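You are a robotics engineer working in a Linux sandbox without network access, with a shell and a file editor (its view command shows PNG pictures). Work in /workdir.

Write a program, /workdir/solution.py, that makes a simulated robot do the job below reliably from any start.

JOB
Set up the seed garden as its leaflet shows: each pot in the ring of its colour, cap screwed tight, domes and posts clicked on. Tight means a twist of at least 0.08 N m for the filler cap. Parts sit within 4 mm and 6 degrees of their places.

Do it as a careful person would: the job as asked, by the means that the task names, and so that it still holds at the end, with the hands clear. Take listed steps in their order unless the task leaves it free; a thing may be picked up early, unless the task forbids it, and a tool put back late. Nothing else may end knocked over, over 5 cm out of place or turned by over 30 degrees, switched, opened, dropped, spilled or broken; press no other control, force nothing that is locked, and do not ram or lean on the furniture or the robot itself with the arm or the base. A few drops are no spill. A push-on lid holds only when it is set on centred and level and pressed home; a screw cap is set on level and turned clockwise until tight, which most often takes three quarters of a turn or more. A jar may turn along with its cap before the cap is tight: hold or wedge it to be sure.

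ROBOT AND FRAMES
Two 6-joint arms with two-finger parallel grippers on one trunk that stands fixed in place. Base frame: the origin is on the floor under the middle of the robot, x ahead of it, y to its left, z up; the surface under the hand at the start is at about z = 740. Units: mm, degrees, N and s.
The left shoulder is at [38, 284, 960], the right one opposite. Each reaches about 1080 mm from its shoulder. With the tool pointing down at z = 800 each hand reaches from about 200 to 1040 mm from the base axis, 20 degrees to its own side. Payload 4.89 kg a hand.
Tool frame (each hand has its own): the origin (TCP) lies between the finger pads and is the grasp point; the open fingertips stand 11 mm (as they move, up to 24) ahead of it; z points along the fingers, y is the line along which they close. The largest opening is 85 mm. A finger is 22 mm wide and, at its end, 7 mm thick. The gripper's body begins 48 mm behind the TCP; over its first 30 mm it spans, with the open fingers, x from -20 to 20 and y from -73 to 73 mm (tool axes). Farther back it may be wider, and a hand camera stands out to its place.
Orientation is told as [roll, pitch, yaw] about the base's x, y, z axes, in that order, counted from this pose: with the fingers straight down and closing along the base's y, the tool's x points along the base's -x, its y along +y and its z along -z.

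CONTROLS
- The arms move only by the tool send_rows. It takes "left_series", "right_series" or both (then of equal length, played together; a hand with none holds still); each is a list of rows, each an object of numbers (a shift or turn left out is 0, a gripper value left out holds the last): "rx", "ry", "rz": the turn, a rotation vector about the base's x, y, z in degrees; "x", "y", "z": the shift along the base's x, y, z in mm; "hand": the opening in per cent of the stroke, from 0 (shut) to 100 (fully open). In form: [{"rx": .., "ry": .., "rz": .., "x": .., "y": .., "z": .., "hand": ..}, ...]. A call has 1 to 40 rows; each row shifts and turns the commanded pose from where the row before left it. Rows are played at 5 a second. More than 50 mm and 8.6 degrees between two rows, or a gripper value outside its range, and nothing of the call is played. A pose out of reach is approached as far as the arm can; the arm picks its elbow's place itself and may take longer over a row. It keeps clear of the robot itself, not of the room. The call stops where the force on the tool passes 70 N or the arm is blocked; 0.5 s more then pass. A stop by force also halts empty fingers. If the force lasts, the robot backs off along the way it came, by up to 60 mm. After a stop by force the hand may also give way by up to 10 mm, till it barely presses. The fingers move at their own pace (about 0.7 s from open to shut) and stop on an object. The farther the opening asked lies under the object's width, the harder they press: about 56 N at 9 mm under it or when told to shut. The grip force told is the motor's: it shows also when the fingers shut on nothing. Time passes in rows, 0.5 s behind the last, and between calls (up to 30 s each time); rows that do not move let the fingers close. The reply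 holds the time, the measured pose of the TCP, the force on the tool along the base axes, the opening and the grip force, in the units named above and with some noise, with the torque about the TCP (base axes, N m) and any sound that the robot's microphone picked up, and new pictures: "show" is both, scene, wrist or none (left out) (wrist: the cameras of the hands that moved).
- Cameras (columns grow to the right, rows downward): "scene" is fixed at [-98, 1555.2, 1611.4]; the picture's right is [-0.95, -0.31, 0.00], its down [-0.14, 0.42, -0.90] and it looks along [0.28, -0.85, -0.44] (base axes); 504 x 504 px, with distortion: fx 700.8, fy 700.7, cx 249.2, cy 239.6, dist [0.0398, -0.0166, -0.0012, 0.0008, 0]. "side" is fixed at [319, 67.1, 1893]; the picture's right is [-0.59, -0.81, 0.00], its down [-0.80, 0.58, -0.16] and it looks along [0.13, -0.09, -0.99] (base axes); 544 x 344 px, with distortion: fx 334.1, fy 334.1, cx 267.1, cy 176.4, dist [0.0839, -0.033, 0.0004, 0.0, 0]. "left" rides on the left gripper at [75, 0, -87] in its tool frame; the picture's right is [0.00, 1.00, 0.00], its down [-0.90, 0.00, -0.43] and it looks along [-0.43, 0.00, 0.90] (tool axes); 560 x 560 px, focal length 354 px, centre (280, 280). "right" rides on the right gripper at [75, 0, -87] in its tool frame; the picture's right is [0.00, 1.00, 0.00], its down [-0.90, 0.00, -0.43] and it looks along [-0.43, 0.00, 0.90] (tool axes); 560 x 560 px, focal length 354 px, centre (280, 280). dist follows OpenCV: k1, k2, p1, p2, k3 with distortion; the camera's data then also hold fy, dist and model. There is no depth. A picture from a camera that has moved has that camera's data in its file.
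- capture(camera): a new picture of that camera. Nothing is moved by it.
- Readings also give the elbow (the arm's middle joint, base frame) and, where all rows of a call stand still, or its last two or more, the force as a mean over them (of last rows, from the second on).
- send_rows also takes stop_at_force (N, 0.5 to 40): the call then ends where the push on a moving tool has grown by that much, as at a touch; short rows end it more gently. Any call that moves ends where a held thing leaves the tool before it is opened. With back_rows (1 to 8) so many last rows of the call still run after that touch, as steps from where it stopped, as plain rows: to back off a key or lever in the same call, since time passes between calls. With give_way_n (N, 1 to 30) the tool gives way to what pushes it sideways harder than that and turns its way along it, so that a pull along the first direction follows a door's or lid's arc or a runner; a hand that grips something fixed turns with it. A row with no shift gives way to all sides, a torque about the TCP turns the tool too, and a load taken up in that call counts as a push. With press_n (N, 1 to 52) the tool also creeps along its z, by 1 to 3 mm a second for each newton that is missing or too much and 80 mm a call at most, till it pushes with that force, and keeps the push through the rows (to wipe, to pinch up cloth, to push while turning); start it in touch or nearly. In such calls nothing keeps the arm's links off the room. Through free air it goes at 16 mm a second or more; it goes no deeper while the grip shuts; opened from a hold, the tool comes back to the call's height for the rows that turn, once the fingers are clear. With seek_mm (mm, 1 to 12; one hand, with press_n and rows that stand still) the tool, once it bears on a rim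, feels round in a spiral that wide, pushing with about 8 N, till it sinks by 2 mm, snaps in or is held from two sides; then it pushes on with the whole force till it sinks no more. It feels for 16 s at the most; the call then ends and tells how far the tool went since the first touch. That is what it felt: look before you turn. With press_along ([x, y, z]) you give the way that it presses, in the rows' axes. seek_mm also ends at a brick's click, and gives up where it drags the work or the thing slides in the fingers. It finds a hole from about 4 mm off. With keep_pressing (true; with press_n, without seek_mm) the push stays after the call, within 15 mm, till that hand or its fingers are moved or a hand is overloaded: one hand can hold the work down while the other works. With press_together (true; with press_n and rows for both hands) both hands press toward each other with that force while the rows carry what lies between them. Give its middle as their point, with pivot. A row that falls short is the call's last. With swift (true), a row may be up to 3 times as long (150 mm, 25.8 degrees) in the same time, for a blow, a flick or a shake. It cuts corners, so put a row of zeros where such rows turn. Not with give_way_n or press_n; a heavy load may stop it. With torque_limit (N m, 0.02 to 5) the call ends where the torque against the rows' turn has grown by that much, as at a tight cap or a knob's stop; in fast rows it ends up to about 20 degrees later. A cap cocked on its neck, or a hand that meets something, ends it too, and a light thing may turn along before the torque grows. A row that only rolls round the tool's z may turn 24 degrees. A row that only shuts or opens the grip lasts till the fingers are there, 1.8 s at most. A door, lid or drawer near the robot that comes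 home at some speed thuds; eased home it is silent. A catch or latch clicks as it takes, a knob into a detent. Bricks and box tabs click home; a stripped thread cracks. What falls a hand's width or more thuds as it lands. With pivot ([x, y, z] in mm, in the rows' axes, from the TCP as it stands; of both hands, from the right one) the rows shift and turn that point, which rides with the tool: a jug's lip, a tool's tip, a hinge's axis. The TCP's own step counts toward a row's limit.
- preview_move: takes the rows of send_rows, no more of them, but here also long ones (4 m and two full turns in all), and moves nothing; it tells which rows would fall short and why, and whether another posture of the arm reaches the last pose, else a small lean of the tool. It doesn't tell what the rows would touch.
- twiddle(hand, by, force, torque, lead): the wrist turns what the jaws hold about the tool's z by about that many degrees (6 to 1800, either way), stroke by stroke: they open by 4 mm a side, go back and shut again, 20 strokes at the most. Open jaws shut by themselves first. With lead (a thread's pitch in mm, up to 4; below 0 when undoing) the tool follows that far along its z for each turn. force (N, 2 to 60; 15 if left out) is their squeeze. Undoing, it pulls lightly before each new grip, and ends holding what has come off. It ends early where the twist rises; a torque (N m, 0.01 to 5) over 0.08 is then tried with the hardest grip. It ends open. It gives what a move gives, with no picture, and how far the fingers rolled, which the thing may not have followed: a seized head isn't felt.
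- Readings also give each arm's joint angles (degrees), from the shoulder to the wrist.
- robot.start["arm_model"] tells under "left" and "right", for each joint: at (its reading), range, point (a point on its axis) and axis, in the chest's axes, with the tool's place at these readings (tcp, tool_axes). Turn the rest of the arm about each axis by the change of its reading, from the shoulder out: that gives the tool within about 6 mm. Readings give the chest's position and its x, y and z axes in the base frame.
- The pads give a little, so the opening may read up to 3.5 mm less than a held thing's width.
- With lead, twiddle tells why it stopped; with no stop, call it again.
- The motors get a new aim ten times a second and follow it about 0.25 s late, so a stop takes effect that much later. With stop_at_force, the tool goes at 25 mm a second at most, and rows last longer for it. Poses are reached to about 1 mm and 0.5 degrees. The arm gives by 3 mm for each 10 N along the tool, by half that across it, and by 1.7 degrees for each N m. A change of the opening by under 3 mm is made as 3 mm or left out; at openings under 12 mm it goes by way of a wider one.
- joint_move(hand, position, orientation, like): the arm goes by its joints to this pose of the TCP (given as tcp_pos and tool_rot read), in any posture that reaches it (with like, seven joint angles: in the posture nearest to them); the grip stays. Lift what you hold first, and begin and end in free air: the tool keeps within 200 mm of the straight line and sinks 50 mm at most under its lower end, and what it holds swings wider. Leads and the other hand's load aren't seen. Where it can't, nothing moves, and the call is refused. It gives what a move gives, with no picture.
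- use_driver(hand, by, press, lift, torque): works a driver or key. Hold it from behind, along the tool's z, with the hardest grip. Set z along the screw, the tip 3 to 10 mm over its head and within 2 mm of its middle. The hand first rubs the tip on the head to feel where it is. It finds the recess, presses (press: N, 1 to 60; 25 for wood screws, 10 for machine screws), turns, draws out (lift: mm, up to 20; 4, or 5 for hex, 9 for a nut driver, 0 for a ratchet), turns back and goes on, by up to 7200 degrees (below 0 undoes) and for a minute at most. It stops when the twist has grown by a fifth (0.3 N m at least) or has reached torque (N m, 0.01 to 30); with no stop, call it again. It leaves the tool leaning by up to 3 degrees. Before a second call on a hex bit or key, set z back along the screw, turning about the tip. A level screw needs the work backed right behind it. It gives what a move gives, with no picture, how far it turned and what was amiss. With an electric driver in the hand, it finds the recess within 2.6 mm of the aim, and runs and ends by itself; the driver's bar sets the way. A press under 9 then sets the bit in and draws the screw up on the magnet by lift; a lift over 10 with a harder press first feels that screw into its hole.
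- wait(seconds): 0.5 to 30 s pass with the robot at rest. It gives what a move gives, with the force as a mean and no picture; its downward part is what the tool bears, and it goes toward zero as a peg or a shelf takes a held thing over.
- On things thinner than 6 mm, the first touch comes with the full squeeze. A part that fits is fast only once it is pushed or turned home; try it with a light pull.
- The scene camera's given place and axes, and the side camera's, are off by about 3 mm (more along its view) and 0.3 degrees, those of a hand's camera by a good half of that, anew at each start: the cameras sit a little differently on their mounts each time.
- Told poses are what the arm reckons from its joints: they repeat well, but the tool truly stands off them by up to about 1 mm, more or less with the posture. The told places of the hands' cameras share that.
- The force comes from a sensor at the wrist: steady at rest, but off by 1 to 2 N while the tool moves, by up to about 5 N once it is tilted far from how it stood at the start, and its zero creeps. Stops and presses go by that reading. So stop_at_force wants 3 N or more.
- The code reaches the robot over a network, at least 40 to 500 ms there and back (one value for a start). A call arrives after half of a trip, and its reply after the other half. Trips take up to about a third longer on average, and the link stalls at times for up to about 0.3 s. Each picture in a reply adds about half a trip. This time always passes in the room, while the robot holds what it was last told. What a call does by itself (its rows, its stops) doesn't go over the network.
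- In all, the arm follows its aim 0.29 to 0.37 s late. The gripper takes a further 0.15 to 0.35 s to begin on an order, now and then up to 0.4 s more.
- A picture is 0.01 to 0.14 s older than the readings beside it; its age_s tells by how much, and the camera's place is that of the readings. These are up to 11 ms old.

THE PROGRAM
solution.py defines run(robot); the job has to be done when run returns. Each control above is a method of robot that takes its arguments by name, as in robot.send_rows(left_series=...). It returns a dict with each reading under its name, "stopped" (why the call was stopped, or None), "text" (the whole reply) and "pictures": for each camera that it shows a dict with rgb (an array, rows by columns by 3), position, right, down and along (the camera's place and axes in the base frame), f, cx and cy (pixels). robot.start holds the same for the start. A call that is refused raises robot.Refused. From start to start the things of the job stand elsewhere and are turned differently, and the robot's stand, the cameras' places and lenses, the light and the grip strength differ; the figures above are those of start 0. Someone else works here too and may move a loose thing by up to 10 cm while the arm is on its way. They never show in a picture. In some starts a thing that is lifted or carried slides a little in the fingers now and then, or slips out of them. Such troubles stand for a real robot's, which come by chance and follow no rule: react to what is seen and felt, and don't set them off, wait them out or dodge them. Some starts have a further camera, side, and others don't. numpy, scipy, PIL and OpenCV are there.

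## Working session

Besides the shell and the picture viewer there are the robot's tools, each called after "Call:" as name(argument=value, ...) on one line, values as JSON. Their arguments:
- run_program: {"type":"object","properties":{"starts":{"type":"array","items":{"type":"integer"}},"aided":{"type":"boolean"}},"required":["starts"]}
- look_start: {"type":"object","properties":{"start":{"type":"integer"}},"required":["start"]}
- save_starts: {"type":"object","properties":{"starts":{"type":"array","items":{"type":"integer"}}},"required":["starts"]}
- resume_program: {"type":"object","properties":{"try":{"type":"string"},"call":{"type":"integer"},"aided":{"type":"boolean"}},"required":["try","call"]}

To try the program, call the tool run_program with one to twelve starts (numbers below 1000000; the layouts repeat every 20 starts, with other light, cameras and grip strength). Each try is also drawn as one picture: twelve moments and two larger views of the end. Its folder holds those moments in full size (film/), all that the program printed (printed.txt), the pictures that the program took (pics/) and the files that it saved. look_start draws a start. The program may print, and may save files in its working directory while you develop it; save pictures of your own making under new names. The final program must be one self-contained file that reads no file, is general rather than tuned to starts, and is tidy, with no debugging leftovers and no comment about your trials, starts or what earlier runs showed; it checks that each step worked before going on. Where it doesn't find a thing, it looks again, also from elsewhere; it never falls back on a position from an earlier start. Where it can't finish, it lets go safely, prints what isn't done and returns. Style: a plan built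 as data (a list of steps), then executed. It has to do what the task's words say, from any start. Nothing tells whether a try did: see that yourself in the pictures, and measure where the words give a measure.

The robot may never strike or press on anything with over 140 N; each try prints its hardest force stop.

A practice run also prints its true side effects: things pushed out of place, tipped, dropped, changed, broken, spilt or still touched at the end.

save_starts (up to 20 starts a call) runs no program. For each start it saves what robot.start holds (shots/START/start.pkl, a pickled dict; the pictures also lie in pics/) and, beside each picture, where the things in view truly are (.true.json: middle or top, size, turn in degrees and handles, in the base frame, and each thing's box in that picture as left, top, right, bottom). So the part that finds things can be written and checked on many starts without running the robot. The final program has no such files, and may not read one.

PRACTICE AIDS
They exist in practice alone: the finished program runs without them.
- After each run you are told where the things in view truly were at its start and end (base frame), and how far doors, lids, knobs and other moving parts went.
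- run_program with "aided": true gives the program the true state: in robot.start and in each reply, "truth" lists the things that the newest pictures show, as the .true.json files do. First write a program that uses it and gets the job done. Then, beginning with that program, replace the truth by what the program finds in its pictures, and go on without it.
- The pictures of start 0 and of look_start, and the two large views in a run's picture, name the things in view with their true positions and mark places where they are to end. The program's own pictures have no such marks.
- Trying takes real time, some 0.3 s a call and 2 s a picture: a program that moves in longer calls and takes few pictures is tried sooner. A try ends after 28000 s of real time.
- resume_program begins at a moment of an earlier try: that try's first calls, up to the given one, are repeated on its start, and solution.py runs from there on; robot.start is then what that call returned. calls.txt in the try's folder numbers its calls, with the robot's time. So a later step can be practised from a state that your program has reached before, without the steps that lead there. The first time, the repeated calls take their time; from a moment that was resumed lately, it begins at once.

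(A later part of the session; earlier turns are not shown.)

```bash
cd /workdir && cat src/p1_vision.py
```

```text
"""Sets up the seed garden as its leaflet shows.

Each part is found with a hand's camera by fitting its drawn shape to the edges in the
picture.  It is measured again in the fingers just over its place, set in by feel, and
checked in a new picture before the next step of PLAN begins.
Lengths are in mm, angles in degrees; a pose is a 4 x 4 matrix.
"""
from dataclasses import dataclass, field, replace
from functools import cached_property
from itertools import count, product

import cv2
import numpy as np
from scipy.spatial.transform import Rotation


# ---------------------------------------------------------------------------- poses

def shift(x=0.0, y=0.0, z=0.0):
    pose = np.eye(4)
    pose[:3, 3] = x, y, z
    return pose


def turn(x=0.0, y=0.0, z=0.0):
    """The turn by a rotation vector."""
    pose = np.eye(4)
    pose[:3, :3] = Rotation.from_rotvec([x, y, z], degrees=True).as_matrix()
    return pose


def inverse(pose):
    return np.linalg.inv(pose)


def carry(pose, points):
    return np.asarray(points, float) @ pose[:3, :3].T + pose[:3, 3]


def origin(pose):
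    return pose[:3, 3].copy()


def moved_to(pose, point):
    return shift(*(point - origin(pose))) @ pose


def heading(pose):
    return float(np.degrees(np.arctan2(pose[1, 0], pose[0, 0])))


def tilt_of(pose):
    return float(np.degrees(np.arccos(np.clip(pose[2, 2], -1, 1))))


def turn_between(first, second):
    """The rotation vector, in base axes, that takes the first pose's axes to the second's."""
    return Rotation.from_matrix(second[:3, :3] @ first[:3, :3].T).as_rotvec(degrees=True)


def length(vector):
    return float(np.linalg.norm(vector))


def unit(vectors):
    return vectors / np.maximum(np.linalg.norm(vectors, axis=-1, keepdims=True), 1e-9)


def spread(first, last):
    return np.linspace(first, last, int(abs(last - first) / 8) + 2)


# ---------------------------------------------------------------------------- shapes
# An edge yields sample points with their tangents and the way out of the surface that it
# bounds.  Its cue tells that surface from its surroundings: a colour, "light", "dark" or "any".

@dataclass
class Rim:
    """A level circle; half is +1 for the arc that faces the eye, -1 for the far one."""
    z: float
    radius: float
    cue: str
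    half: int = 0
    centre: tuple = (0, 0)

    def sample(self, eye):
        angle = np.linspace(0, 2 * np.pi, int(np.clip(2.2 * self.radius, 12, 40)), endpoint=False)
        out = np.c_[np.cos(angle), np.sin(angle), 0 * angle]
        points = np.array([*self.centre, self.z]) + self.radius * out
        facing = np.sum(unit(eye - points) * out, axis=1)
        keep = facing * self.half >= (0.08 if self.half > 0 else 0)
        return points[keep], np.cross([0, 0, 1], out)[keep], out[keep]


@dataclass
class Flank:
    """The two outlines of a cone from radius r0 at z0 to radius r1 at z1."""
    z0: float
    r0: float
    z1: float
    r1: float
    cue: str
    centre: tuple = (0, 0)

    def sample(self, eye):
        to_eye = eye[:2] - self.centre
        slope = (self.r1 - self.r0) / (self.z1 - self.z0)
        cosine = (self.r0 + slope * (eye[2] - self.z0)) / max(length(to_eye), 1e-6)
        if abs(cosine) > 0.9:
            return np.zeros((3, 0, 3))
        z = np.linspace(self.z0, self.z1, int(np.clip((self.z1 - self.z0) / 3, 3, 24)))
        angle = np.arctan2(to_eye[1], to_eye[0]) + np.repeat([1, -1], len(z)) * np.arccos(cosine)
        out = np.c_[np.cos(angle), np.sin(angle), 0 * angle]
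        z = np.tile(z, 2)[:, None]
        points = np.array([*self.centre, 0]) + (self.r0 + slope * (z - self.z0)) * out + z * [0, 0, 1]
        return points, slope * out + [0, 0, 1], out


@dataclass
class Frame:
    """The straight sides of a level rectangle, without its round corners."""
    z: float
    half_x: float
    half_y: float
    corner: float
    cue: str
    centre: tuple = (0, 0)
    sides: int = 4    # with 2, only its ends along x

    def sample(self, eye):
        points, outs = [], []
        for out in np.array([[1, 0, 0], [-1, 0, 0], [0, 1, 0], [0, -1, 0]])[:self.sides]:
            reach, span = (self.half_x, self.half_y) if out[0] else (self.half_y, self.half_x)
            along = np.linspace(-1, 1, int(np.clip(span / 4, 5, 26)))[:, None] * (span - self.corner)
            points.append(np.array([*self.centre, self.z]) + reach * out + along * np.cross([0, 0, 1], out))
            outs.append(np.tile(out, (len(along), 1)))
        outs = np.concatenate(outs).astype(float)
        return np.concatenate(points), np.cross([0, 0, 1], outs), outs


@dataclass
class Cone:
    z0: float
    r0: float
    z1: float
    r1: float
    centre: tuple = (0, 0)
    cue: str = "light"

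    def gap(self, points):
        """How far the points lie outside; below zero inside."""
        z = points[..., 2]
        radius = np.interp(z, [self.z0, self.z1], [self.r0, self.r1])
        aside = np.linalg.norm(points[..., :2] - self.centre, axis=-1) - radius
        return np.maximum(aside, np.maximum(self.z0 - z, z - self.z1))

    def points(self):
        z, angle = np.meshgrid(spread(self.z0, self.z1), np.radians(np.arange(0, 360, 15)))
        radius = np.interp(z, [self.z0, self.z1], [self.r0, self.r1])
        return np.stack([radius * np.cos(angle), radius * np.sin(angle), z], -1).reshape(-1, 3) + [*self.centre, 0]


@dataclass
class Contour:
    """One cone's share in the silhouette of a stack of them, from whichever side it is seen."""
    cone: Cone
    stack: list
    cue: str

    def sample(self, eye):
        cone = self.cone
        parts = [Flank(cone.z0, cone.r0, cone.z1, cone.r1, self.cue).sample(eye)]
        for z, radius, face in ((cone.z0, cone.r0, -1), (cone.z1, cone.r1, 1)):
            points, tangents, outs = Rim(z, radius, self.cue).sample(eye)
            parts.append((points, tangents, 0.3 * outs + [0, 0, face]))
        points, tangents, outs = map(np.concatenate, zip(*parts))
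        rays = (points + 0.4 * outs)[:, None] + np.arange(-40, 41, 2)[:, None] * unit(eye - points)[:, None]
        grazing = np.min([other.gap(rays) for other in self.stack], axis=(0, 2)) > 0
        return points[grazing], tangents[grazing], outs[grazing]


@dataclass
class Box:
    x: tuple
    y: tuple
    z: tuple

    def gap(self, points):
        low, high = np.sort([self.x, self.y, self.z]).T
        return np.max(np.maximum(low - points, points - high), axis=-1)

    def points(self):
        return np.stack(np.meshgrid(spread(*self.x), spread(*self.y), spread(*self.z)), -1).reshape(-1, 3)


@dataclass
class Shape:
    """Edges to look for and solids that hide or hinder, with the origin under the middle."""
    name: str
    height: float
    radius: float
    edges: list
    solids: list
    round: bool = True
    flat: float = 1.0    # the share of its width along y that a grip leaves it
    tint: str = None     # the colour by which it is told from others of its shape

    @cached_property
    def points(self):
        return np.concatenate([solid.points() for solid in self.solids])

    @cached_property
    def crown(self):
        """Points just inside its upper end, where its colour shows from any side."""
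        return self.points[self.points[:, 2] > 0.7 * self.height] * [0.85, 0.85, 1]

    @cached_property
    def resting_tilt(self):
        """The tilt at which it lies on its side."""
        heights = {tilt: carry(turn(y=tilt), self.points)[:, 2] for tilt in range(70, 111)}
        return min(heights, key=lambda tilt: heights[tilt].mean() - heights[tilt].min())

    def lying(self):
        edges = [Contour(cone, self.solids, cue) for cone in self.solids for cue in (self.tint or cone.cue, "any")]
        return replace(self, edges=edges, round=False)

    def outline(self, eye):
        parts = [edge.sample(eye) for edge in self.edges]
        cues = np.repeat([edge.cue for edge in self.edges], [len(part[0]) for part in parts])
        return (*(np.concatenate([part[i] for part in parts]) * [1, self.flat, 1] for i in range(3)), cues)


RING_COLOURS = ("green", "purple", "yellow", "orange")
RINGS = dict(zip(RING_COLOURS, [(-99, -20), (-33, -20), (33, -20), (99, -20)]))
SLEEVE, NECK, HANDLE = (-66, 34), (66, 34), (0, 31)
PEGS = [(157, -20), (-157, -20)]

TANK = Shape("tank", 75, 175, [
    Frame(74.5, 139.6, 59.7, 16, "light"), Frame(74.5, 136.6, 56.7, 14, "dark"),
    Frame(74.5, 139.6, 59.7, 16, "sage"), Frame(2, 140, 60, 16, "sage"),
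    Rim(33.3, 17.3, "light", 0, SLEEVE), Rim(33.3, 13.9, "dark", 0, SLEEVE),
    *[Frame(29, 14.5, 14.7, 4, "light", (np.sign(x) * 156.5, y)) for x, y in PEGS],
    *[Frame(29, 14.5, 14.7, 4, "sage", (np.sign(x) * 156.5, y)) for x, y in PEGS]],
    [*[Box((-140, 140), (side * 57, side * 60), (0, 75)) for side in (1, -1)],
     *[Box((side * 137, side * 140), (-60, 60), (0, 75)) for side in (1, -1)],
     Cone(0, 17.3, 22, 17.3, SLEEVE)], round=False)

LUG = Shape("lug", 43, 21, [
    Frame(29.3, 14.7, 14.7, 4, "sage"), Frame(29.3, 14.7, 14.7, 4, "light"),
    *2 * [Rim(42.3, 3.7, "any"), Rim(29.5, 4, "any", 1)]],
    [Box((-14.7, 14.7), (-14.7, 14.7), (0, 29)), Cone(29, 3.7, 42, 3.7)])

RACK = Shape("rack", 22, 42, [], [Box((-19, 19), (-38, 38), (0, 22))])

DECK = Shape("deck", 10.5, 155, [
    *[Rim(10.5, 25.4, colour, 0, ring) for colour, ring in RINGS.items()],
    Frame(10.4, 143.1, 63.1, 18, "light"), Rim(10.5, 7.4, "dark", 0, SLEEVE), Rim(21.5, 10.2, "dark", 0, NECK)],
    [Box((-143, 143), (-63, 63), (7.5, 10.5)), Box((-136, 136), (-56, 56), (0, 7.5)),
     Box((-28, 28), (25, 37), (10.5, 31)), Cone(10.5, 14, 21.5, 14, NECK)], round=False)

BAR = Shape("lamp bar", 14, 172, [
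    Frame(14, 120.1, 10, 2, "sage"), Frame(13.9, 171.1, 20, 10, "light"),
    *8 * [Frame(14, 120.1, 10, 2, "dark", sides=2)], *[Rim(14, 4.8, "dark", 0, (x, 0)) for x, _ in PEGS]],
    [Box((-171, 171), (-20, 20), (0, 14))], round=False)

FLOAT = Shape("float", 79, 13, [
    Rim(77.3, 5, "red", -1), Flank(69, 5, 76, 5, "red"), Rim(68, 5, "red", 1), Flank(24, 5, 65, 5, "any"),
    Rim(18.5, 13.1, "light"), Flank(3, 13.1, 16, 13.1, "any"), Rim(1, 13.1, "any", 1)],
    [Cone(0, 13, 18.5, 13), Cone(18.5, 5, 79, 5)])

CAP = Shape("cap", 15.5, 17, [
    Rim(14.8, 16.9, "sage", -1), Rim(14.8, 16.9, "light", 1), Rim(0, 16.8, "any", 1)],
    [Cone(0, 17, 15, 17)])

SEATED_POT = Shape("pot", 59.3, 21, [
    *2 * [Rim(58.7, 13.9, "dark")], Rim(59.3, 17.2, "light", 1), Rim(53.3, 20.7, "light", 1)],
    [Cone(0, 12.2, 41, 16), Cone(41, 20.8, 53.3, 20.8), Cone(53.3, 17.2, 59.3, 17.2)])
POTS = {colour: replace(SEATED_POT, name=colour + " pot", tint=colour, edges=[
    Rim(58.3, 13.3, "dark"), Rim(59.3, 17.2, "light", 1), Rim(53.3, 20.7, "light", 1), Rim(59.3, 17.2, colour, -1),
    Rim(53.3, 20.8, colour, -1), Flank(42, 20.8, 52, 20.8, colour)]) for colour in RING_COLOURS}
BARE_POTS = {colour: replace(pot, edges=[*pot.edges, Flank(3, 12.5, 40, 15.9, colour), Rim(0.3, 12.1, colour, 1)])
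             for colour, pot in POTS.items()}

SPONGE = Shape("sponge", 65.5, 12.5, [
    Rim(65.2, 12.4, "any", -1), Rim(65.2, 12.4, "light", 1), *2 * [Rim(65.4, 2.8, "dark")],
    Flank(26, 10, 63, 12.3, "any")],
    [Cone(0, 8.4, 65.2, 12.4)], tint="brown")
HELD_SPONGE = replace(SPONGE, edges=[
    Rim(65.2, 12.4, "dark", -1), Flank(3, 8.6, 52, 11.6, "any"), Rim(0.5, 8.1, "any", 1)])

DOME = Shape("dome", 31, 20.6, [
    Rim(26, 20, "any", -1), Flank(2, 20.6, 24, 20.5, "any"), Rim(0.5, 20.7, "any", 1)],
    [Cone(0, 20.5, 26, 20.3), Cone(26, 20, 30, 8)], tint="blue")

POST = Shape("post", 156, 7.5, [
    Rim(154.4, 3.9, "dark", -1), Flank(142, 3.9, 153, 3.9, "dark"), Rim(140, 3.9, "dark", 1),
    Rim(140, 7.2, "light"), Flank(12, 7.45, 137, 7.45, "any"), Rim(0, 7.45, "any", 1)],
    [Cone(0, 7.5, 140, 7.5), Cone(140, 3.9, 155, 3.9, cue="dark")])


def fingertips(opening):
    """How far the fingertips stand ahead of the TCP."""
    return 24.0 - 13.0 * (max(opening - 10, 0) / 75) ** 2


def gripper(opening):
    """The hand's solids in the tool frame."""
    tip, half = fingertips(opening), opening / 2
    solids = [Box((-20, 20), (-40, 40), (-80, -48)), Cone(-300, 52, -70, 40), Cone(-300, 28, -64, 24, (72, 0))]
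    for side in (1, -1):
        solids += [Box((-11, 11), (side * half, side * (half + 7)), (tip - 38, tip)),
                   Box((-8, 8), (side * half, side * (half + 13)), (tip - 38, tip - 6)),
                   Box((-18, 18), (side * (half + 1), side * (half + 20)), (-60, tip - 38)),
                   Box((-14, 14), (side * half, side * (half / 2 + 52)), (-80, tip - 38))]
    return solids


@dataclass(eq=False)
class Thing:
    shape: Shape
    pose: np.ndarray
    score: float = 0.0

    def gap(self, points):
        local = carry(inverse(self.pose), points) / [1, self.shape.flat, 1]
        return np.min([solid.gap(local) for solid in self.shape.solids], axis=0)

    @property
    def points(self):
        return carry(self.pose, self.shape.points)


# ---------------------------------------------------------------------------- pictures
# Colour: hue, hue tolerance, least saturation, most saturation, least value, most value.
COLOURS = {
    "sage": (143, 24, 0.08, 0.42, 0.12, 2), "red": (1, 9, 0.42, 2, 0.2, 2),
    "green": (121, 14, 0.24, 2, 0.05, 2), "purple": (264, 16, 0.22, 2, 0.05, 2),
    "yellow": (48, 12, 0.36, 2, 0.12, 2), "orange": (19, 11, 0.45, 2, 0.12, 2),
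    "brown": (23, 8, 0.25, 0.75, 0.05, 0.85), "blue": (203, 18, 0.07, 0.5, 0.15, 2)}


def white_of(rgb):
    """The camera's colour cast, from the picture's light and nearly grey parts."""
    pixels = rgb[::4, ::4].reshape(-1, 3).astype(float)
    top = pixels.max(axis=1)
    pixels = pixels[(top < 245) & (top > 90) & (np.ptp(pixels, axis=1) < 0.22 * top)]
    if len(pixels) < 200:
        return np.ones(3)
    pixels = pixels[pixels.sum(axis=1) >= np.median(pixels.sum(axis=1))]
    return np.median(pixels / pixels.mean(axis=1, keepdims=True), axis=0)


def read(image, pixels):
    """The image's values at the pixels, interpolated."""
    flat = np.clip(np.nan_to_num(pixels.reshape(-1, 2)), 0, np.array(image.shape[1::-1]) - 1.001)
    column, row = flat.astype(int).T
    right, down = (flat % 1).T.reshape(2, -1, *[1] * (image.ndim - 2))
    values = ((image[row, column] * (1 - right) + image[row, column + 1] * right) * (1 - down)
              + (image[row + 1, column] * (1 - right) + image[row + 1, column + 1] * right) * down)
    return values.reshape(pixels.shape[:-1] + image.shape[2:])


@dataclass(eq=False)
class Rig:
    """What is learnt about one arm and its camera."""
    mount: np.ndarray                                             # the camera in the tool frame
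    skew: np.ndarray = field(default_factory=lambda: np.eye(4))   # the hand's lean that its readings don't tell
    lift: float = 0.0                                             # makes its heights agree with the other arm's
    white: np.ndarray = None                                      # the camera's colour cast

    def tool(self, reading):
        return moved_to(self.skew @ reading, origin(reading) + [0, 0, self.lift])


class View:
    """A picture of a hand's camera, with the hand's pose and opening at that time."""

    def __init__(self, picture, rig, reading, opening):
        self.rig, self.reading, self.opening = rig, reading, opening
        self.focal, self.middle = picture["f"], np.array([picture["cx"], picture["cy"]]) - 0.5
        balanced = np.minimum(picture["rgb"] * (rig.white.max() / rig.white / 255), 1)
        self.rgb = cv2.GaussianBlur(balanced.astype(np.float32), (0, 0), 0.7)
        self.maps = {}

    @property
    def pose(self):
        return self.rig.tool(self.reading) @ self.rig.mount

    def project(self, points):
        local = carry(inverse(self.pose), points)
        return self.focal * local[..., :2] / np.maximum(local[..., 2:], 1.0) + self.middle

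    def project_edges(self, points, tangents, outs):
        """The pixels of edge points, and the edges' outward normals in the picture."""
        pixels = self.project(points)
        normals = unit(self.project(points + 0.05 * tangents) - pixels)[..., ::-1] * [1, -1]
        outward = np.sum(normals * (self.project(points + 0.05 * outs) - pixels), axis=-1, keepdims=True)
        return pixels, np.where(outward < 0, -normals, normals)

    @cached_property
    def free(self):
        """One where the picture shows the room, zero on its border and round the gripper."""
        mask = np.zeros(self.rgb.shape[:2], np.uint8)
        mask[2:-2, 2:-2] = 1
        for box in gripper(self.opening):
            if isinstance(box, Box):
                corners = [(x, y, z) for x in box.x for y in box.y for z in box.z]
                hull = cv2.convexHull(self.project(carry(self.rig.tool(self.reading), corners)).astype(np.int32))
                cv2.fillConvexPoly(mask, hull, 0)
        return cv2.erode(mask, np.ones((9, 9), np.uint8)).astype(np.float32)

    def map(self, cue, blur=0.0):
        """How much each pixel is of a colour; for the other cues its brightness, or all its channels."""
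        if (cue, blur) not in self.maps:
            if blur:
                image = cv2.GaussianBlur(self.map(cue), (0, 0), blur).reshape(self.map(cue).shape)
            elif cue not in COLOURS:
                image = self.rgb if cue == "any" else self.rgb.mean(axis=2, keepdims=True)
            else:
                hue, saturation, value = cv2.split(cv2.cvtColor(self.rgb, cv2.COLOR_RGB2HSV))
                middle, tolerance, s_low, s_high, v_low, v_high = COLOURS[cue]
                glare = np.clip((value - 0.82) / 0.15, 0, 1)    # it shifts hues and washes them out
                tolerance, s_low = tolerance + 10 * glare, s_low * (1 - 0.4 * glare)
                margins = [(tolerance - np.abs((hue - middle + 180) % 360 - 180)) / 4,
                           (saturation - s_low) / (0.3 * s_low), (s_high - saturation) / 0.1,
                           (value - v_low) / 0.06, (v_high - value) / 0.1]
                image = np.clip(0.5 + np.min(margins, axis=0), 0, 1).astype(np.float32)
            self.maps[cue, blur] = image
        return self.maps[cue, blur]

    def agreement(self, pixels, normals, cues, reach, blur=0.0):
        """How well the two sides of each edge point bear out its cue, from -1 to 1.

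        The edge points run along the first axis."""
        result = np.zeros(pixels.shape[:-1])
        for cue in set(cues):
            chosen = cues == cue
            inside, outside = (read(self.map(cue, blur), pixels[chosen] + side * reach * normals[chosen])
                               for side in (-1, 1))
            step = inside - outside
            if cue not in COLOURS:
                step = {"light": step, "dark": -step, "any": np.abs(step)}[cue].max(axis=-1)
                step = step / np.minimum(0.02 + 0.08 * (inside + outside).mean(axis=-1), 0.12)
            result[chosen] = np.clip(step, -1, 1)
        return result

    def find_edges(self, pixels, normals, cues, reach):
        """For each edge point the offset along its normal to the likeliest edge, and that edge's quality."""
        offsets = np.arange(-reach - 1, reach + 1.01, 0.5)
        line = pixels[:, None] + offsets[:, None] * normals[:, None]
        sideways = normals[:, None, ::-1] * [1, -1]
        profile = sum(read(self.rgb, line + step * sideways) for step in (-1, 0, 1)) / 3
        slope = np.linalg.norm(profile[:, 2:] - profile[:, :-2], axis=2)
        before, here, after = slope[:, :-2], slope[:, 1:-1], slope[:, 2:]
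        offsets, line = offsets[2:-2], line[:, 2:-2]
        quality = np.clip(2 * self.agreement(line, np.broadcast_to(normals[:, None], line.shape), cues, 2.0), 0, 1)
        quality *= np.clip(here / 0.02 - 0.5, 0, 1) * ((here >= before) & (here > after))
        best = np.argmax(quality * np.sqrt(here) * np.exp(-(offsets / reach) ** 2), axis=1)
        pick = np.arange(len(best)), best
        fine = 0.25 * (before - after)[pick] / np.minimum((before - 2 * here + after)[pick], -1e-6)
        inside, outside = (np.clip((read(self.rgb, line[pick] + side * normals).min(axis=1) - 0.93) / 0.06, 0, 1)
                           for side in (-3, 3))   # overexposed white spreads over its edge
        return offsets[best] + np.clip(fine, -0.25, 0.25) + 0.55 * (outside - inside), quality[pick]


# ---------------------------------------------------------------------------- finding and measuring

def visible_outline(shape, pose, view, others):
    """The edge points, in the base frame, that neither the thing itself nor anything else hides."""
    eye = origin(view.pose)
    points, tangents, outs, cues = shape.outline(carry(inverse(pose), eye))
    points, tangents, outs = carry(pose, points), tangents @ pose[:3, :3].T, outs @ pose[:3, :3].T
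    steps = np.r_[2.5:100:2.5, 100:length(eye - origin(pose)):5]
    rays = points[:, None] + steps[:, None] * unit(eye - points)[:, None]
    seen = read(view.free, view.project(points)) > 0.99
    seen &= Thing(shape, pose).gap(rays).min(axis=1) > -0.6
    for other in others:
        if length((origin(other.pose) - origin(pose))[:2]) < shape.radius + other.shape.radius + 160:
            seen[seen] &= other.gap(rays[seen]).min(axis=1, initial=1) > -0.3
    return points[seen], tangents[seen], outs[seen], cues[seen]


def rate(shape, pose, views, others=()):
    """The share of the visible outline that the pictures bear out.

    Little outline earns little, and so does a thing of the wrong colour."""
    found, coloured = [], []
    for view in views:
        points, tangents, outs, cues = visible_outline(shape, pose, view, others)
        crown = view.project(carry(pose, shape.crown))
        showing = read(view.free, crown)
        if shape.tint and showing @ read(view.map(shape.tint), crown) < 0.45 * showing.sum():
            return 0.0
        pixels, normals = view.project_edges(points, tangents, outs)
        offsets, quality = view.find_edges(pixels, normals, cues, 2.5)
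        found.extend(quality * np.exp(-(offsets / 1.3) ** 4))
        for colour in COLOURS.keys() & set(cues):
            coloured.extend(read(view.map(colour), (pixels - 2 * normals)[cues == colour]))
    share = sum(found) / max(len(found), 20 if shape.round else 70)
    return float(min(share, 0.25 + np.mean(coloured)) if len(coloured) > 10 else share)


def match(shape, pose, view, others, reach):
    """The visible edge points, their normals in the picture, and the offsets and qualities of the edges found."""
    points, tangents, outs, cues = visible_outline(shape, pose, view, others)
    pixels, normals = view.project_edges(points, tangents, outs)
    return points, normals, *view.find_edges(pixels, normals, cues, reach)


def robust_step(rows, misses, weights, prior, reach):
    """The step in some unknowns that best explains the misses, heedless of outliers.

    The unknowns are counted in their own likely sizes, and stand at prior now."""
    step = np.zeros(len(prior))
    for tolerance in np.geomspace(reach, max(reach / 5, 0.45), 6):
        weight = weights / (1 + ((misses - rows @ step) / tolerance) ** 2) ** 1.5
        stiffness = rows.T @ (weight[:, None] * rows) + np.eye(len(prior))
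        step = np.linalg.solve(stiffness, rows.T @ (weight * misses) - prior)
    return step


def fit(shape, pose, views, slack, others=(), frame=None, reaches=(5, 4, 3, 2, 2)):
    """Moves a shape from its guessed pose onto the edges in the pictures.

    slack: how far it may shift and turn along and about the axes of frame (by default the base's
    axes at the shape's origin)."""
    frame = shift(*origin(pose)) if frame is None else frame
    guess, change = pose, np.zeros(6)
    for reach in reaches:
        evidence = []
        for view in views:
            points, normals, offsets, quality = match(shape, pose, view, others, reach)
            local = carry(inverse(view.pose), points)
            push = np.c_[normals, -np.sum(normals * local[:, :2], axis=1) / local[:, 2]] * view.focal / local[:, 2:]
            push = push @ view.pose[:3, :3].T @ frame[:3, :3]
            twist = np.radians(np.cross(carry(inverse(frame), points), push))
            evidence.append((np.c_[push, twist] * slack, offsets, quality))
        change += robust_step(*map(np.concatenate, zip(*evidence)), change, reach)
        pose = frame @ shift(*(change * slack)[:3]) @ turn(*(change * slack)[3:]) @ inverse(frame) @ guess
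    return Thing(shape, pose, rate(shape, pose, views, others))


def fit_rig(shape, pose, views, others):
    """Fits the camera's mount and the arm's skew to pictures of a level thing from several sides.

    Gives the thing's pose, and its score in the picture that bears it out least."""
    rig, mount, skew = views[0].rig, views[0].rig.mount, views[0].rig.skew
    slack = np.r_[8, 8, 8, 3, 3, 3, 3, 0.3, 0.3, 0.3, 0.5, 0.5, np.full(3 * len(views), 0.4)]

    def assume(change):
        """Sets the rig accordingly; gives the thing's pose for each picture, as the readings err a little."""
        place, spin, offset, tilt, lean, errors = np.split(change * slack, [3, 4, 7, 10, 12])
        rig.mount, rig.skew = mount @ shift(*offset) @ turn(*tilt), turn(*lean) @ skew
        return [shift(*place + error) @ pose @ turn(z=spin[0]) for error in errors.reshape(-1, 3)]

    def across(change):
        """Where the matched points come to lie in the pictures, measured along their normals."""
        return np.concatenate([np.sum(view.project(carry(seen, own)) * normal, axis=1)
                               for view, seen, own, normal in zip(views, assume(change), owns, normals)])

    change = np.zeros(len(slack))
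    for reach in (10, 8, 6, 4, 3, 2, 2):
        poses = assume(change)
        points, normals, offsets, quality = zip(*(match(shape, seen, view, others, reach)
                                                  for seen, view in zip(poses, views)))
        owns = [carry(inverse(seen), matched) for seen, matched in zip(poses, points)]
        rows = np.array([across(change + nudge) - across(change) for nudge in 0.01 * np.eye(len(slack))]).T / 0.01
        change += robust_step(rows, np.concatenate(offsets), np.concatenate(quality), change, reach)
    poses = assume(change)
    score = min(rate(shape, seen, [view], others) for seen, view in zip(poses, views))
    return Thing(shape, np.mean(poses, axis=0), score)


def rough_scores(shape, pose, shifts, view, step):
    """How well the picture suits the shape at pose plus each of the shifts, to within step."""
    eye = origin(view.pose)
    points, tangents, outs, cues = shape.outline(carry(inverse(pose), eye))
    if not shape.round:
        points, tangents, outs, cues = points[::3], tangents[::3], outs[::3], cues[::3]
    axes, points = pose[:3, :3].T, carry(pose, points)
    _, normals = view.project_edges(points, tangents @ axes, outs @ axes)
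    pixels = view.project(points[:, None] + shifts)
    reach = max(1.5, round(0.7 * step * view.focal / length(eye - origin(pose))))
    agreement = view.agreement(pixels, np.broadcast_to(normals[:, None], pixels.shape), cues, reach, reach / 2)
    weights = np.where(cues == "any", 0.6, 1.0)
    return weights @ (np.maximum(agreement, -0.3) * read(view.free, pixels)) / weights.sum()


def square(half, step):
    ticks = np.arange(-half, half + 1e-6, step)
    return np.stack([*np.meshgrid(ticks, ticks), np.zeros((len(ticks),) * 2)], axis=-1).reshape(-1, 3)


LEVEL_SLACK = (8, 8, 0.7, 0, 0, 4)
FREE_SLACK = (8, 8, 2, 3, 3, 4)


def stands_clear(shape, pose, others, margin):
    core = carry(pose, np.linspace([0, 0, 0], [0, 0, shape.height], 9))
    return all(other.gap(core).min() > margin for other in others if other.shape is not RACK)


def search(shape, view, centre, half, others, turns=(0,), tilt=0):
    """Things of this shape that rest at centre's height and within half of it, the best first.

    They are looked for with that tilt, and turned about the vertical by each of turns."""
    step, tile = (6, 30) if tilt else (2.5, 20) if shape.round else (9, 72)
    leant = carry(turn(y=tilt), shape.points)
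    attitude = shift(-leant[:, 0].mean() * bool(tilt), 0, -leant[:, 2].min()) @ turn(y=tilt)
    shifts, seeds = square(tile, step), []
    colours = [cue for cue in [shape.tint] + [edge.cue for edge in shape.edges] if cue in COLOURS]
    for place in centre + square(2 * tile * np.ceil((half - tile) / (2 * tile)), 2 * tile):
        around = view.project(place + square(tile + shape.radius, step) + [0, 0, 0.9 * np.ptp(leant[:, 2])])
        showing = read(view.free, around) * (read(view.map(colours[0], 2), around) if colours else 1)
        if showing.max() > 0.3:
            for angle in turns:
                pose = shift(*place) @ turn(z=angle) @ attitude
                scores = rough_scores(shape, pose, shifts, view, step)
                seeds.append((scores.max(), shift(*shifts[scores.argmax()]) @ pose))
    tried, found = [], []
    for _, pose in sorted(seeds, key=lambda seed: -seed[0]):
        if len(tried) == 8:
            break
        if stands_clear(shape, pose, others, 0) and all(
                length(origin(pose) - origin(other)) > 12 or length(turn_between(pose, other)) > 20 for other in tried):
            tried.append(pose)
            if len(turns) > 1:
                shifts = square(step, step / 3)
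                options = [moved_to(turn(z=angle) @ pose, origin(pose)) for angle in np.linspace(-4, 4, 9)]
                scores = np.array([rough_scores(shape, option, shifts, view, 3) for option in options])
                best = np.unravel_index(scores.argmax(), scores.shape)
                pose = shift(*shifts[best[1]]) @ options[best[0]]
            found.append(fit(shape, pose, [view], FREE_SLACK if tilt else LEVEL_SLACK, others, reaches=(4, 3, 2, 2)))
    return sorted(found, key=lambda thing: -thing.score)
```

```bash
cd /workdir && cat src/p2_arm.py
```

```text
# ---------------------------------------------------------------------------- arms

DOWN = turn(y=180)
STILL = [{"x": 0.0}]
STROKE = 85.3
YAW_LIMIT = 136


class Mishap(Exception):
    """Something went otherwise than planned, so that the step has to be taken up afresh."""


def pointing(yaw, pitch=0.0):
    return turn(z=yaw) @ turn(y=pitch) @ DOWN


def yaw_of(tool):
    """The tool's turn about the vertical, apart from its lean."""
    *_, z, w = Rotation.from_matrix((tool @ DOWN)[:3, :3]).as_quat()
    return float((np.degrees(2 * np.arctan2(z, w)) + 180) % 360 - 180)


def leaning(tool, lean):
    """The hand swung round its pads, with the fingertips no lower than before."""
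    return above(tool @ shift(z=12) @ turn(y=lean) @ shift(z=-12), 0.14 * abs(lean))


def above(pose, height):
    return shift(z=height) @ pose


def at_height(pose, z):
    return above(pose, z - pose[2, 3])


def jaws(opening):
    return {} if opening is None else {"hand": float(np.clip(100 * opening / STROKE, 0, 100))}


class Arm:
    """One arm: its readings, the pose that it was last told, its camera and what it holds."""

    def __init__(self, robot, side):
        self.robot, self.side = robot, side
        self.outward = 1 if side == "left" else -1
        self.rig, self.calibrated = Rig(np.eye(4)), False
        self.load, self.in_hand = None, None  # the part in the fingers and its pose in the tool frame
        self.clicked = False
        self.note(robot.start)
        self.aim = self.tool
        picture = robot.start["pictures"][side]
        axes = Rotation.from_matrix(np.array([picture["right"], picture["down"], picture["along"]]).T)
        self.rig.mount = inverse(self.tool) @ shift(*picture["position"]) @ turn(*axes.as_rotvec(degrees=True))

    @property
    def tool(self):
        return self.rig.tool(self.reading)

    def note(self, reply):
        side = self.side
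        attitude = Rotation.from_euler("xyz", reply[f"{side}_tool_rot"], degrees=True).as_rotvec(degrees=True)
        self.reading = shift(*reply[f"{side}_tcp_pos"]) @ turn(*attitude) @ DOWN
        self.opening, self.grip_force = reply[f"{side}_grip_width"], reply[f"{side}_grasp_force"]
        self.clicked |= any(line.startswith("heard") and ("snap" in line or "click" in line)
                            for line in reply["text"].splitlines())
        if self.load:
            self.load.pose = self.tool @ self.in_hand
        return reply

    def grips(self, part):
        return self.grip_force > 1.2 and abs(self.opening - part.kind.width + 2) < 5

    def play(self, rows, **options):
        """Plays the rows; tells why they were stopped, or None."""
        for first in range(0, len(rows), 40):
            reply = self.note(self.robot.send_rows(**{f"{self.side}_series": rows[first:first + 40]}, **options))
            if reply["stopped"] or "press_n" in options:
                self.aim = self.tool
            if self.load and not self.grips(self.load):
                part, self.load = self.load, None
                part.lost = True
                raise Mishap(f"the {part.name} slipped out of the fingers")
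            if reply["stopped"]:
                return reply["stopped"]
        return None

    def rows_to(self, goal, pace, arc=8):
        """Rows of at most pace mm and arc degrees straight to the goal, turning the way that the wrist allows."""
        swing = yaw_of(goal) - yaw_of(self.aim)
        if abs(swing) > 150:
            halfway = moved_to(turn(z=swing / 2) @ self.aim, (origin(self.aim) + origin(goal)) / 2)
            return self.rows_to(halfway, pace, arc) + self.rows_to(goal, pace, arc)
        way, spin = origin(goal) - origin(self.aim), turn_between(self.aim, goal)
        steps = int(max(length(way) / pace, length(spin) / arc)) + 1
        self.aim = goal
        return steps * [dict(zip(("x", "y", "z", "rx", "ry", "rz"), (np.r_[way, spin] / steps).tolist()))]

    def reaches(self, *goals):
        aim = self.aim
        rows, self.aim = [row for goal in goals for row in self.rows_to(goal, 200, 45)], aim
        return "fall short" not in self.robot.preview_move(**{f"{self.side}_series": rows})["text"]

    def move(self, *goals, pace=45, opening=None, within=3.0):
        """Goes through free air by way of the goals; the jaws take the opening after the first of them."""
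        for _ in range(3):
            legs = [self.rows_to(goal, min(pace, 30) if self.load else pace) + 2 * STILL for goal in goals]
            legs[0][-1] = STILL[0] | jaws(opening)
            stopped = self.play(sum(legs, []))
            if stopped and "left the tool" not in stopped:
                raise Mishap(f"the {self.side} arm was {stopped}")
            if stopped:
                continue
            way, spin = origin(self.tool) - origin(self.aim), turn_between(self.aim, self.tool)
            miss = max(length(way), 1.5 * length(spin))
            share = 1 if miss > 1.3 else 0.4   # small misses are mostly the motors' steps
            self.aim = moved_to(turn(*share * spin) @ self.aim, origin(self.aim) + share * way)
            if miss < within:
                return
            goals = goals[-1:]
        if length(origin(self.tool) - origin(goals[-1])) > 3:
            raise Mishap(f"the {self.side} arm fell short of its goal")

    def feel(self, *goals, force=5, pace=2):
        """Goes slowly by way of the goals till it touches something; tells how much of the way is left."""
        self.play([row for goal in goals for row in self.rows_to(goal, pace) + STILL], stop_at_force=force)
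        return length(origin(goals[-1]) - origin(self.tool))

    def sink(self, *goals):
        """Goes down among things, ready to stop at a touch."""
        if self.feel(*goals, force=6, pace=5) > 3:
            self.move(above(self.tool, 15), pace=10)
            raise Mishap(f"the {self.side} hand met something on its way down")

    def press(self, force, *goals, **options):
        """Pushes down with that force, for a moment or on the way through the goals."""
        rows = [row for goal in goals for row in self.rows_to(goal, 4)] or 7 * STILL
        return self.play(rows, press_n=force, press_along=[0, 0, -1], **options)

    def twist(self):
        """The torque about the vertical that the hand bears."""
        return np.mean([self.robot.wait(seconds=0.5)[f"{self.side}_wrist_torque"][2] for _ in range(3)])

    def set_opening(self, opening):
        if self.play([jaws(opening)] + 2 * STILL):
            self.play(4 * STILL)
            if abs(self.opening - opening) > 3:
                self.play([jaws(opening)] + 2 * STILL)

    def look(self):
        picture = self.robot.capture(camera=self.side)["pictures"][self.side]
        if self.rig.white is None:
            self.rig.white = white_of(picture["rgb"])
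        return View(picture, self.rig, self.reading, self.opening)

    def viewpoint(self, target, distance, yaw, pitch, aside, lean):
        """The pose from which the camera has the target at that distance, in the clear part of its picture.

        The hand leans back toward its shoulder by lean."""
        axis = unit(np.cross(target - [40, 285 * self.outward, 0], [0, 0, 1]))
        attitude, ahead = turn(*lean * axis) @ pointing(yaw, pitch), [-0.18 * distance, aside, distance]
        return moved_to(attitude, target - carry(attitude, origin(self.rig.mount) + ahead))
```

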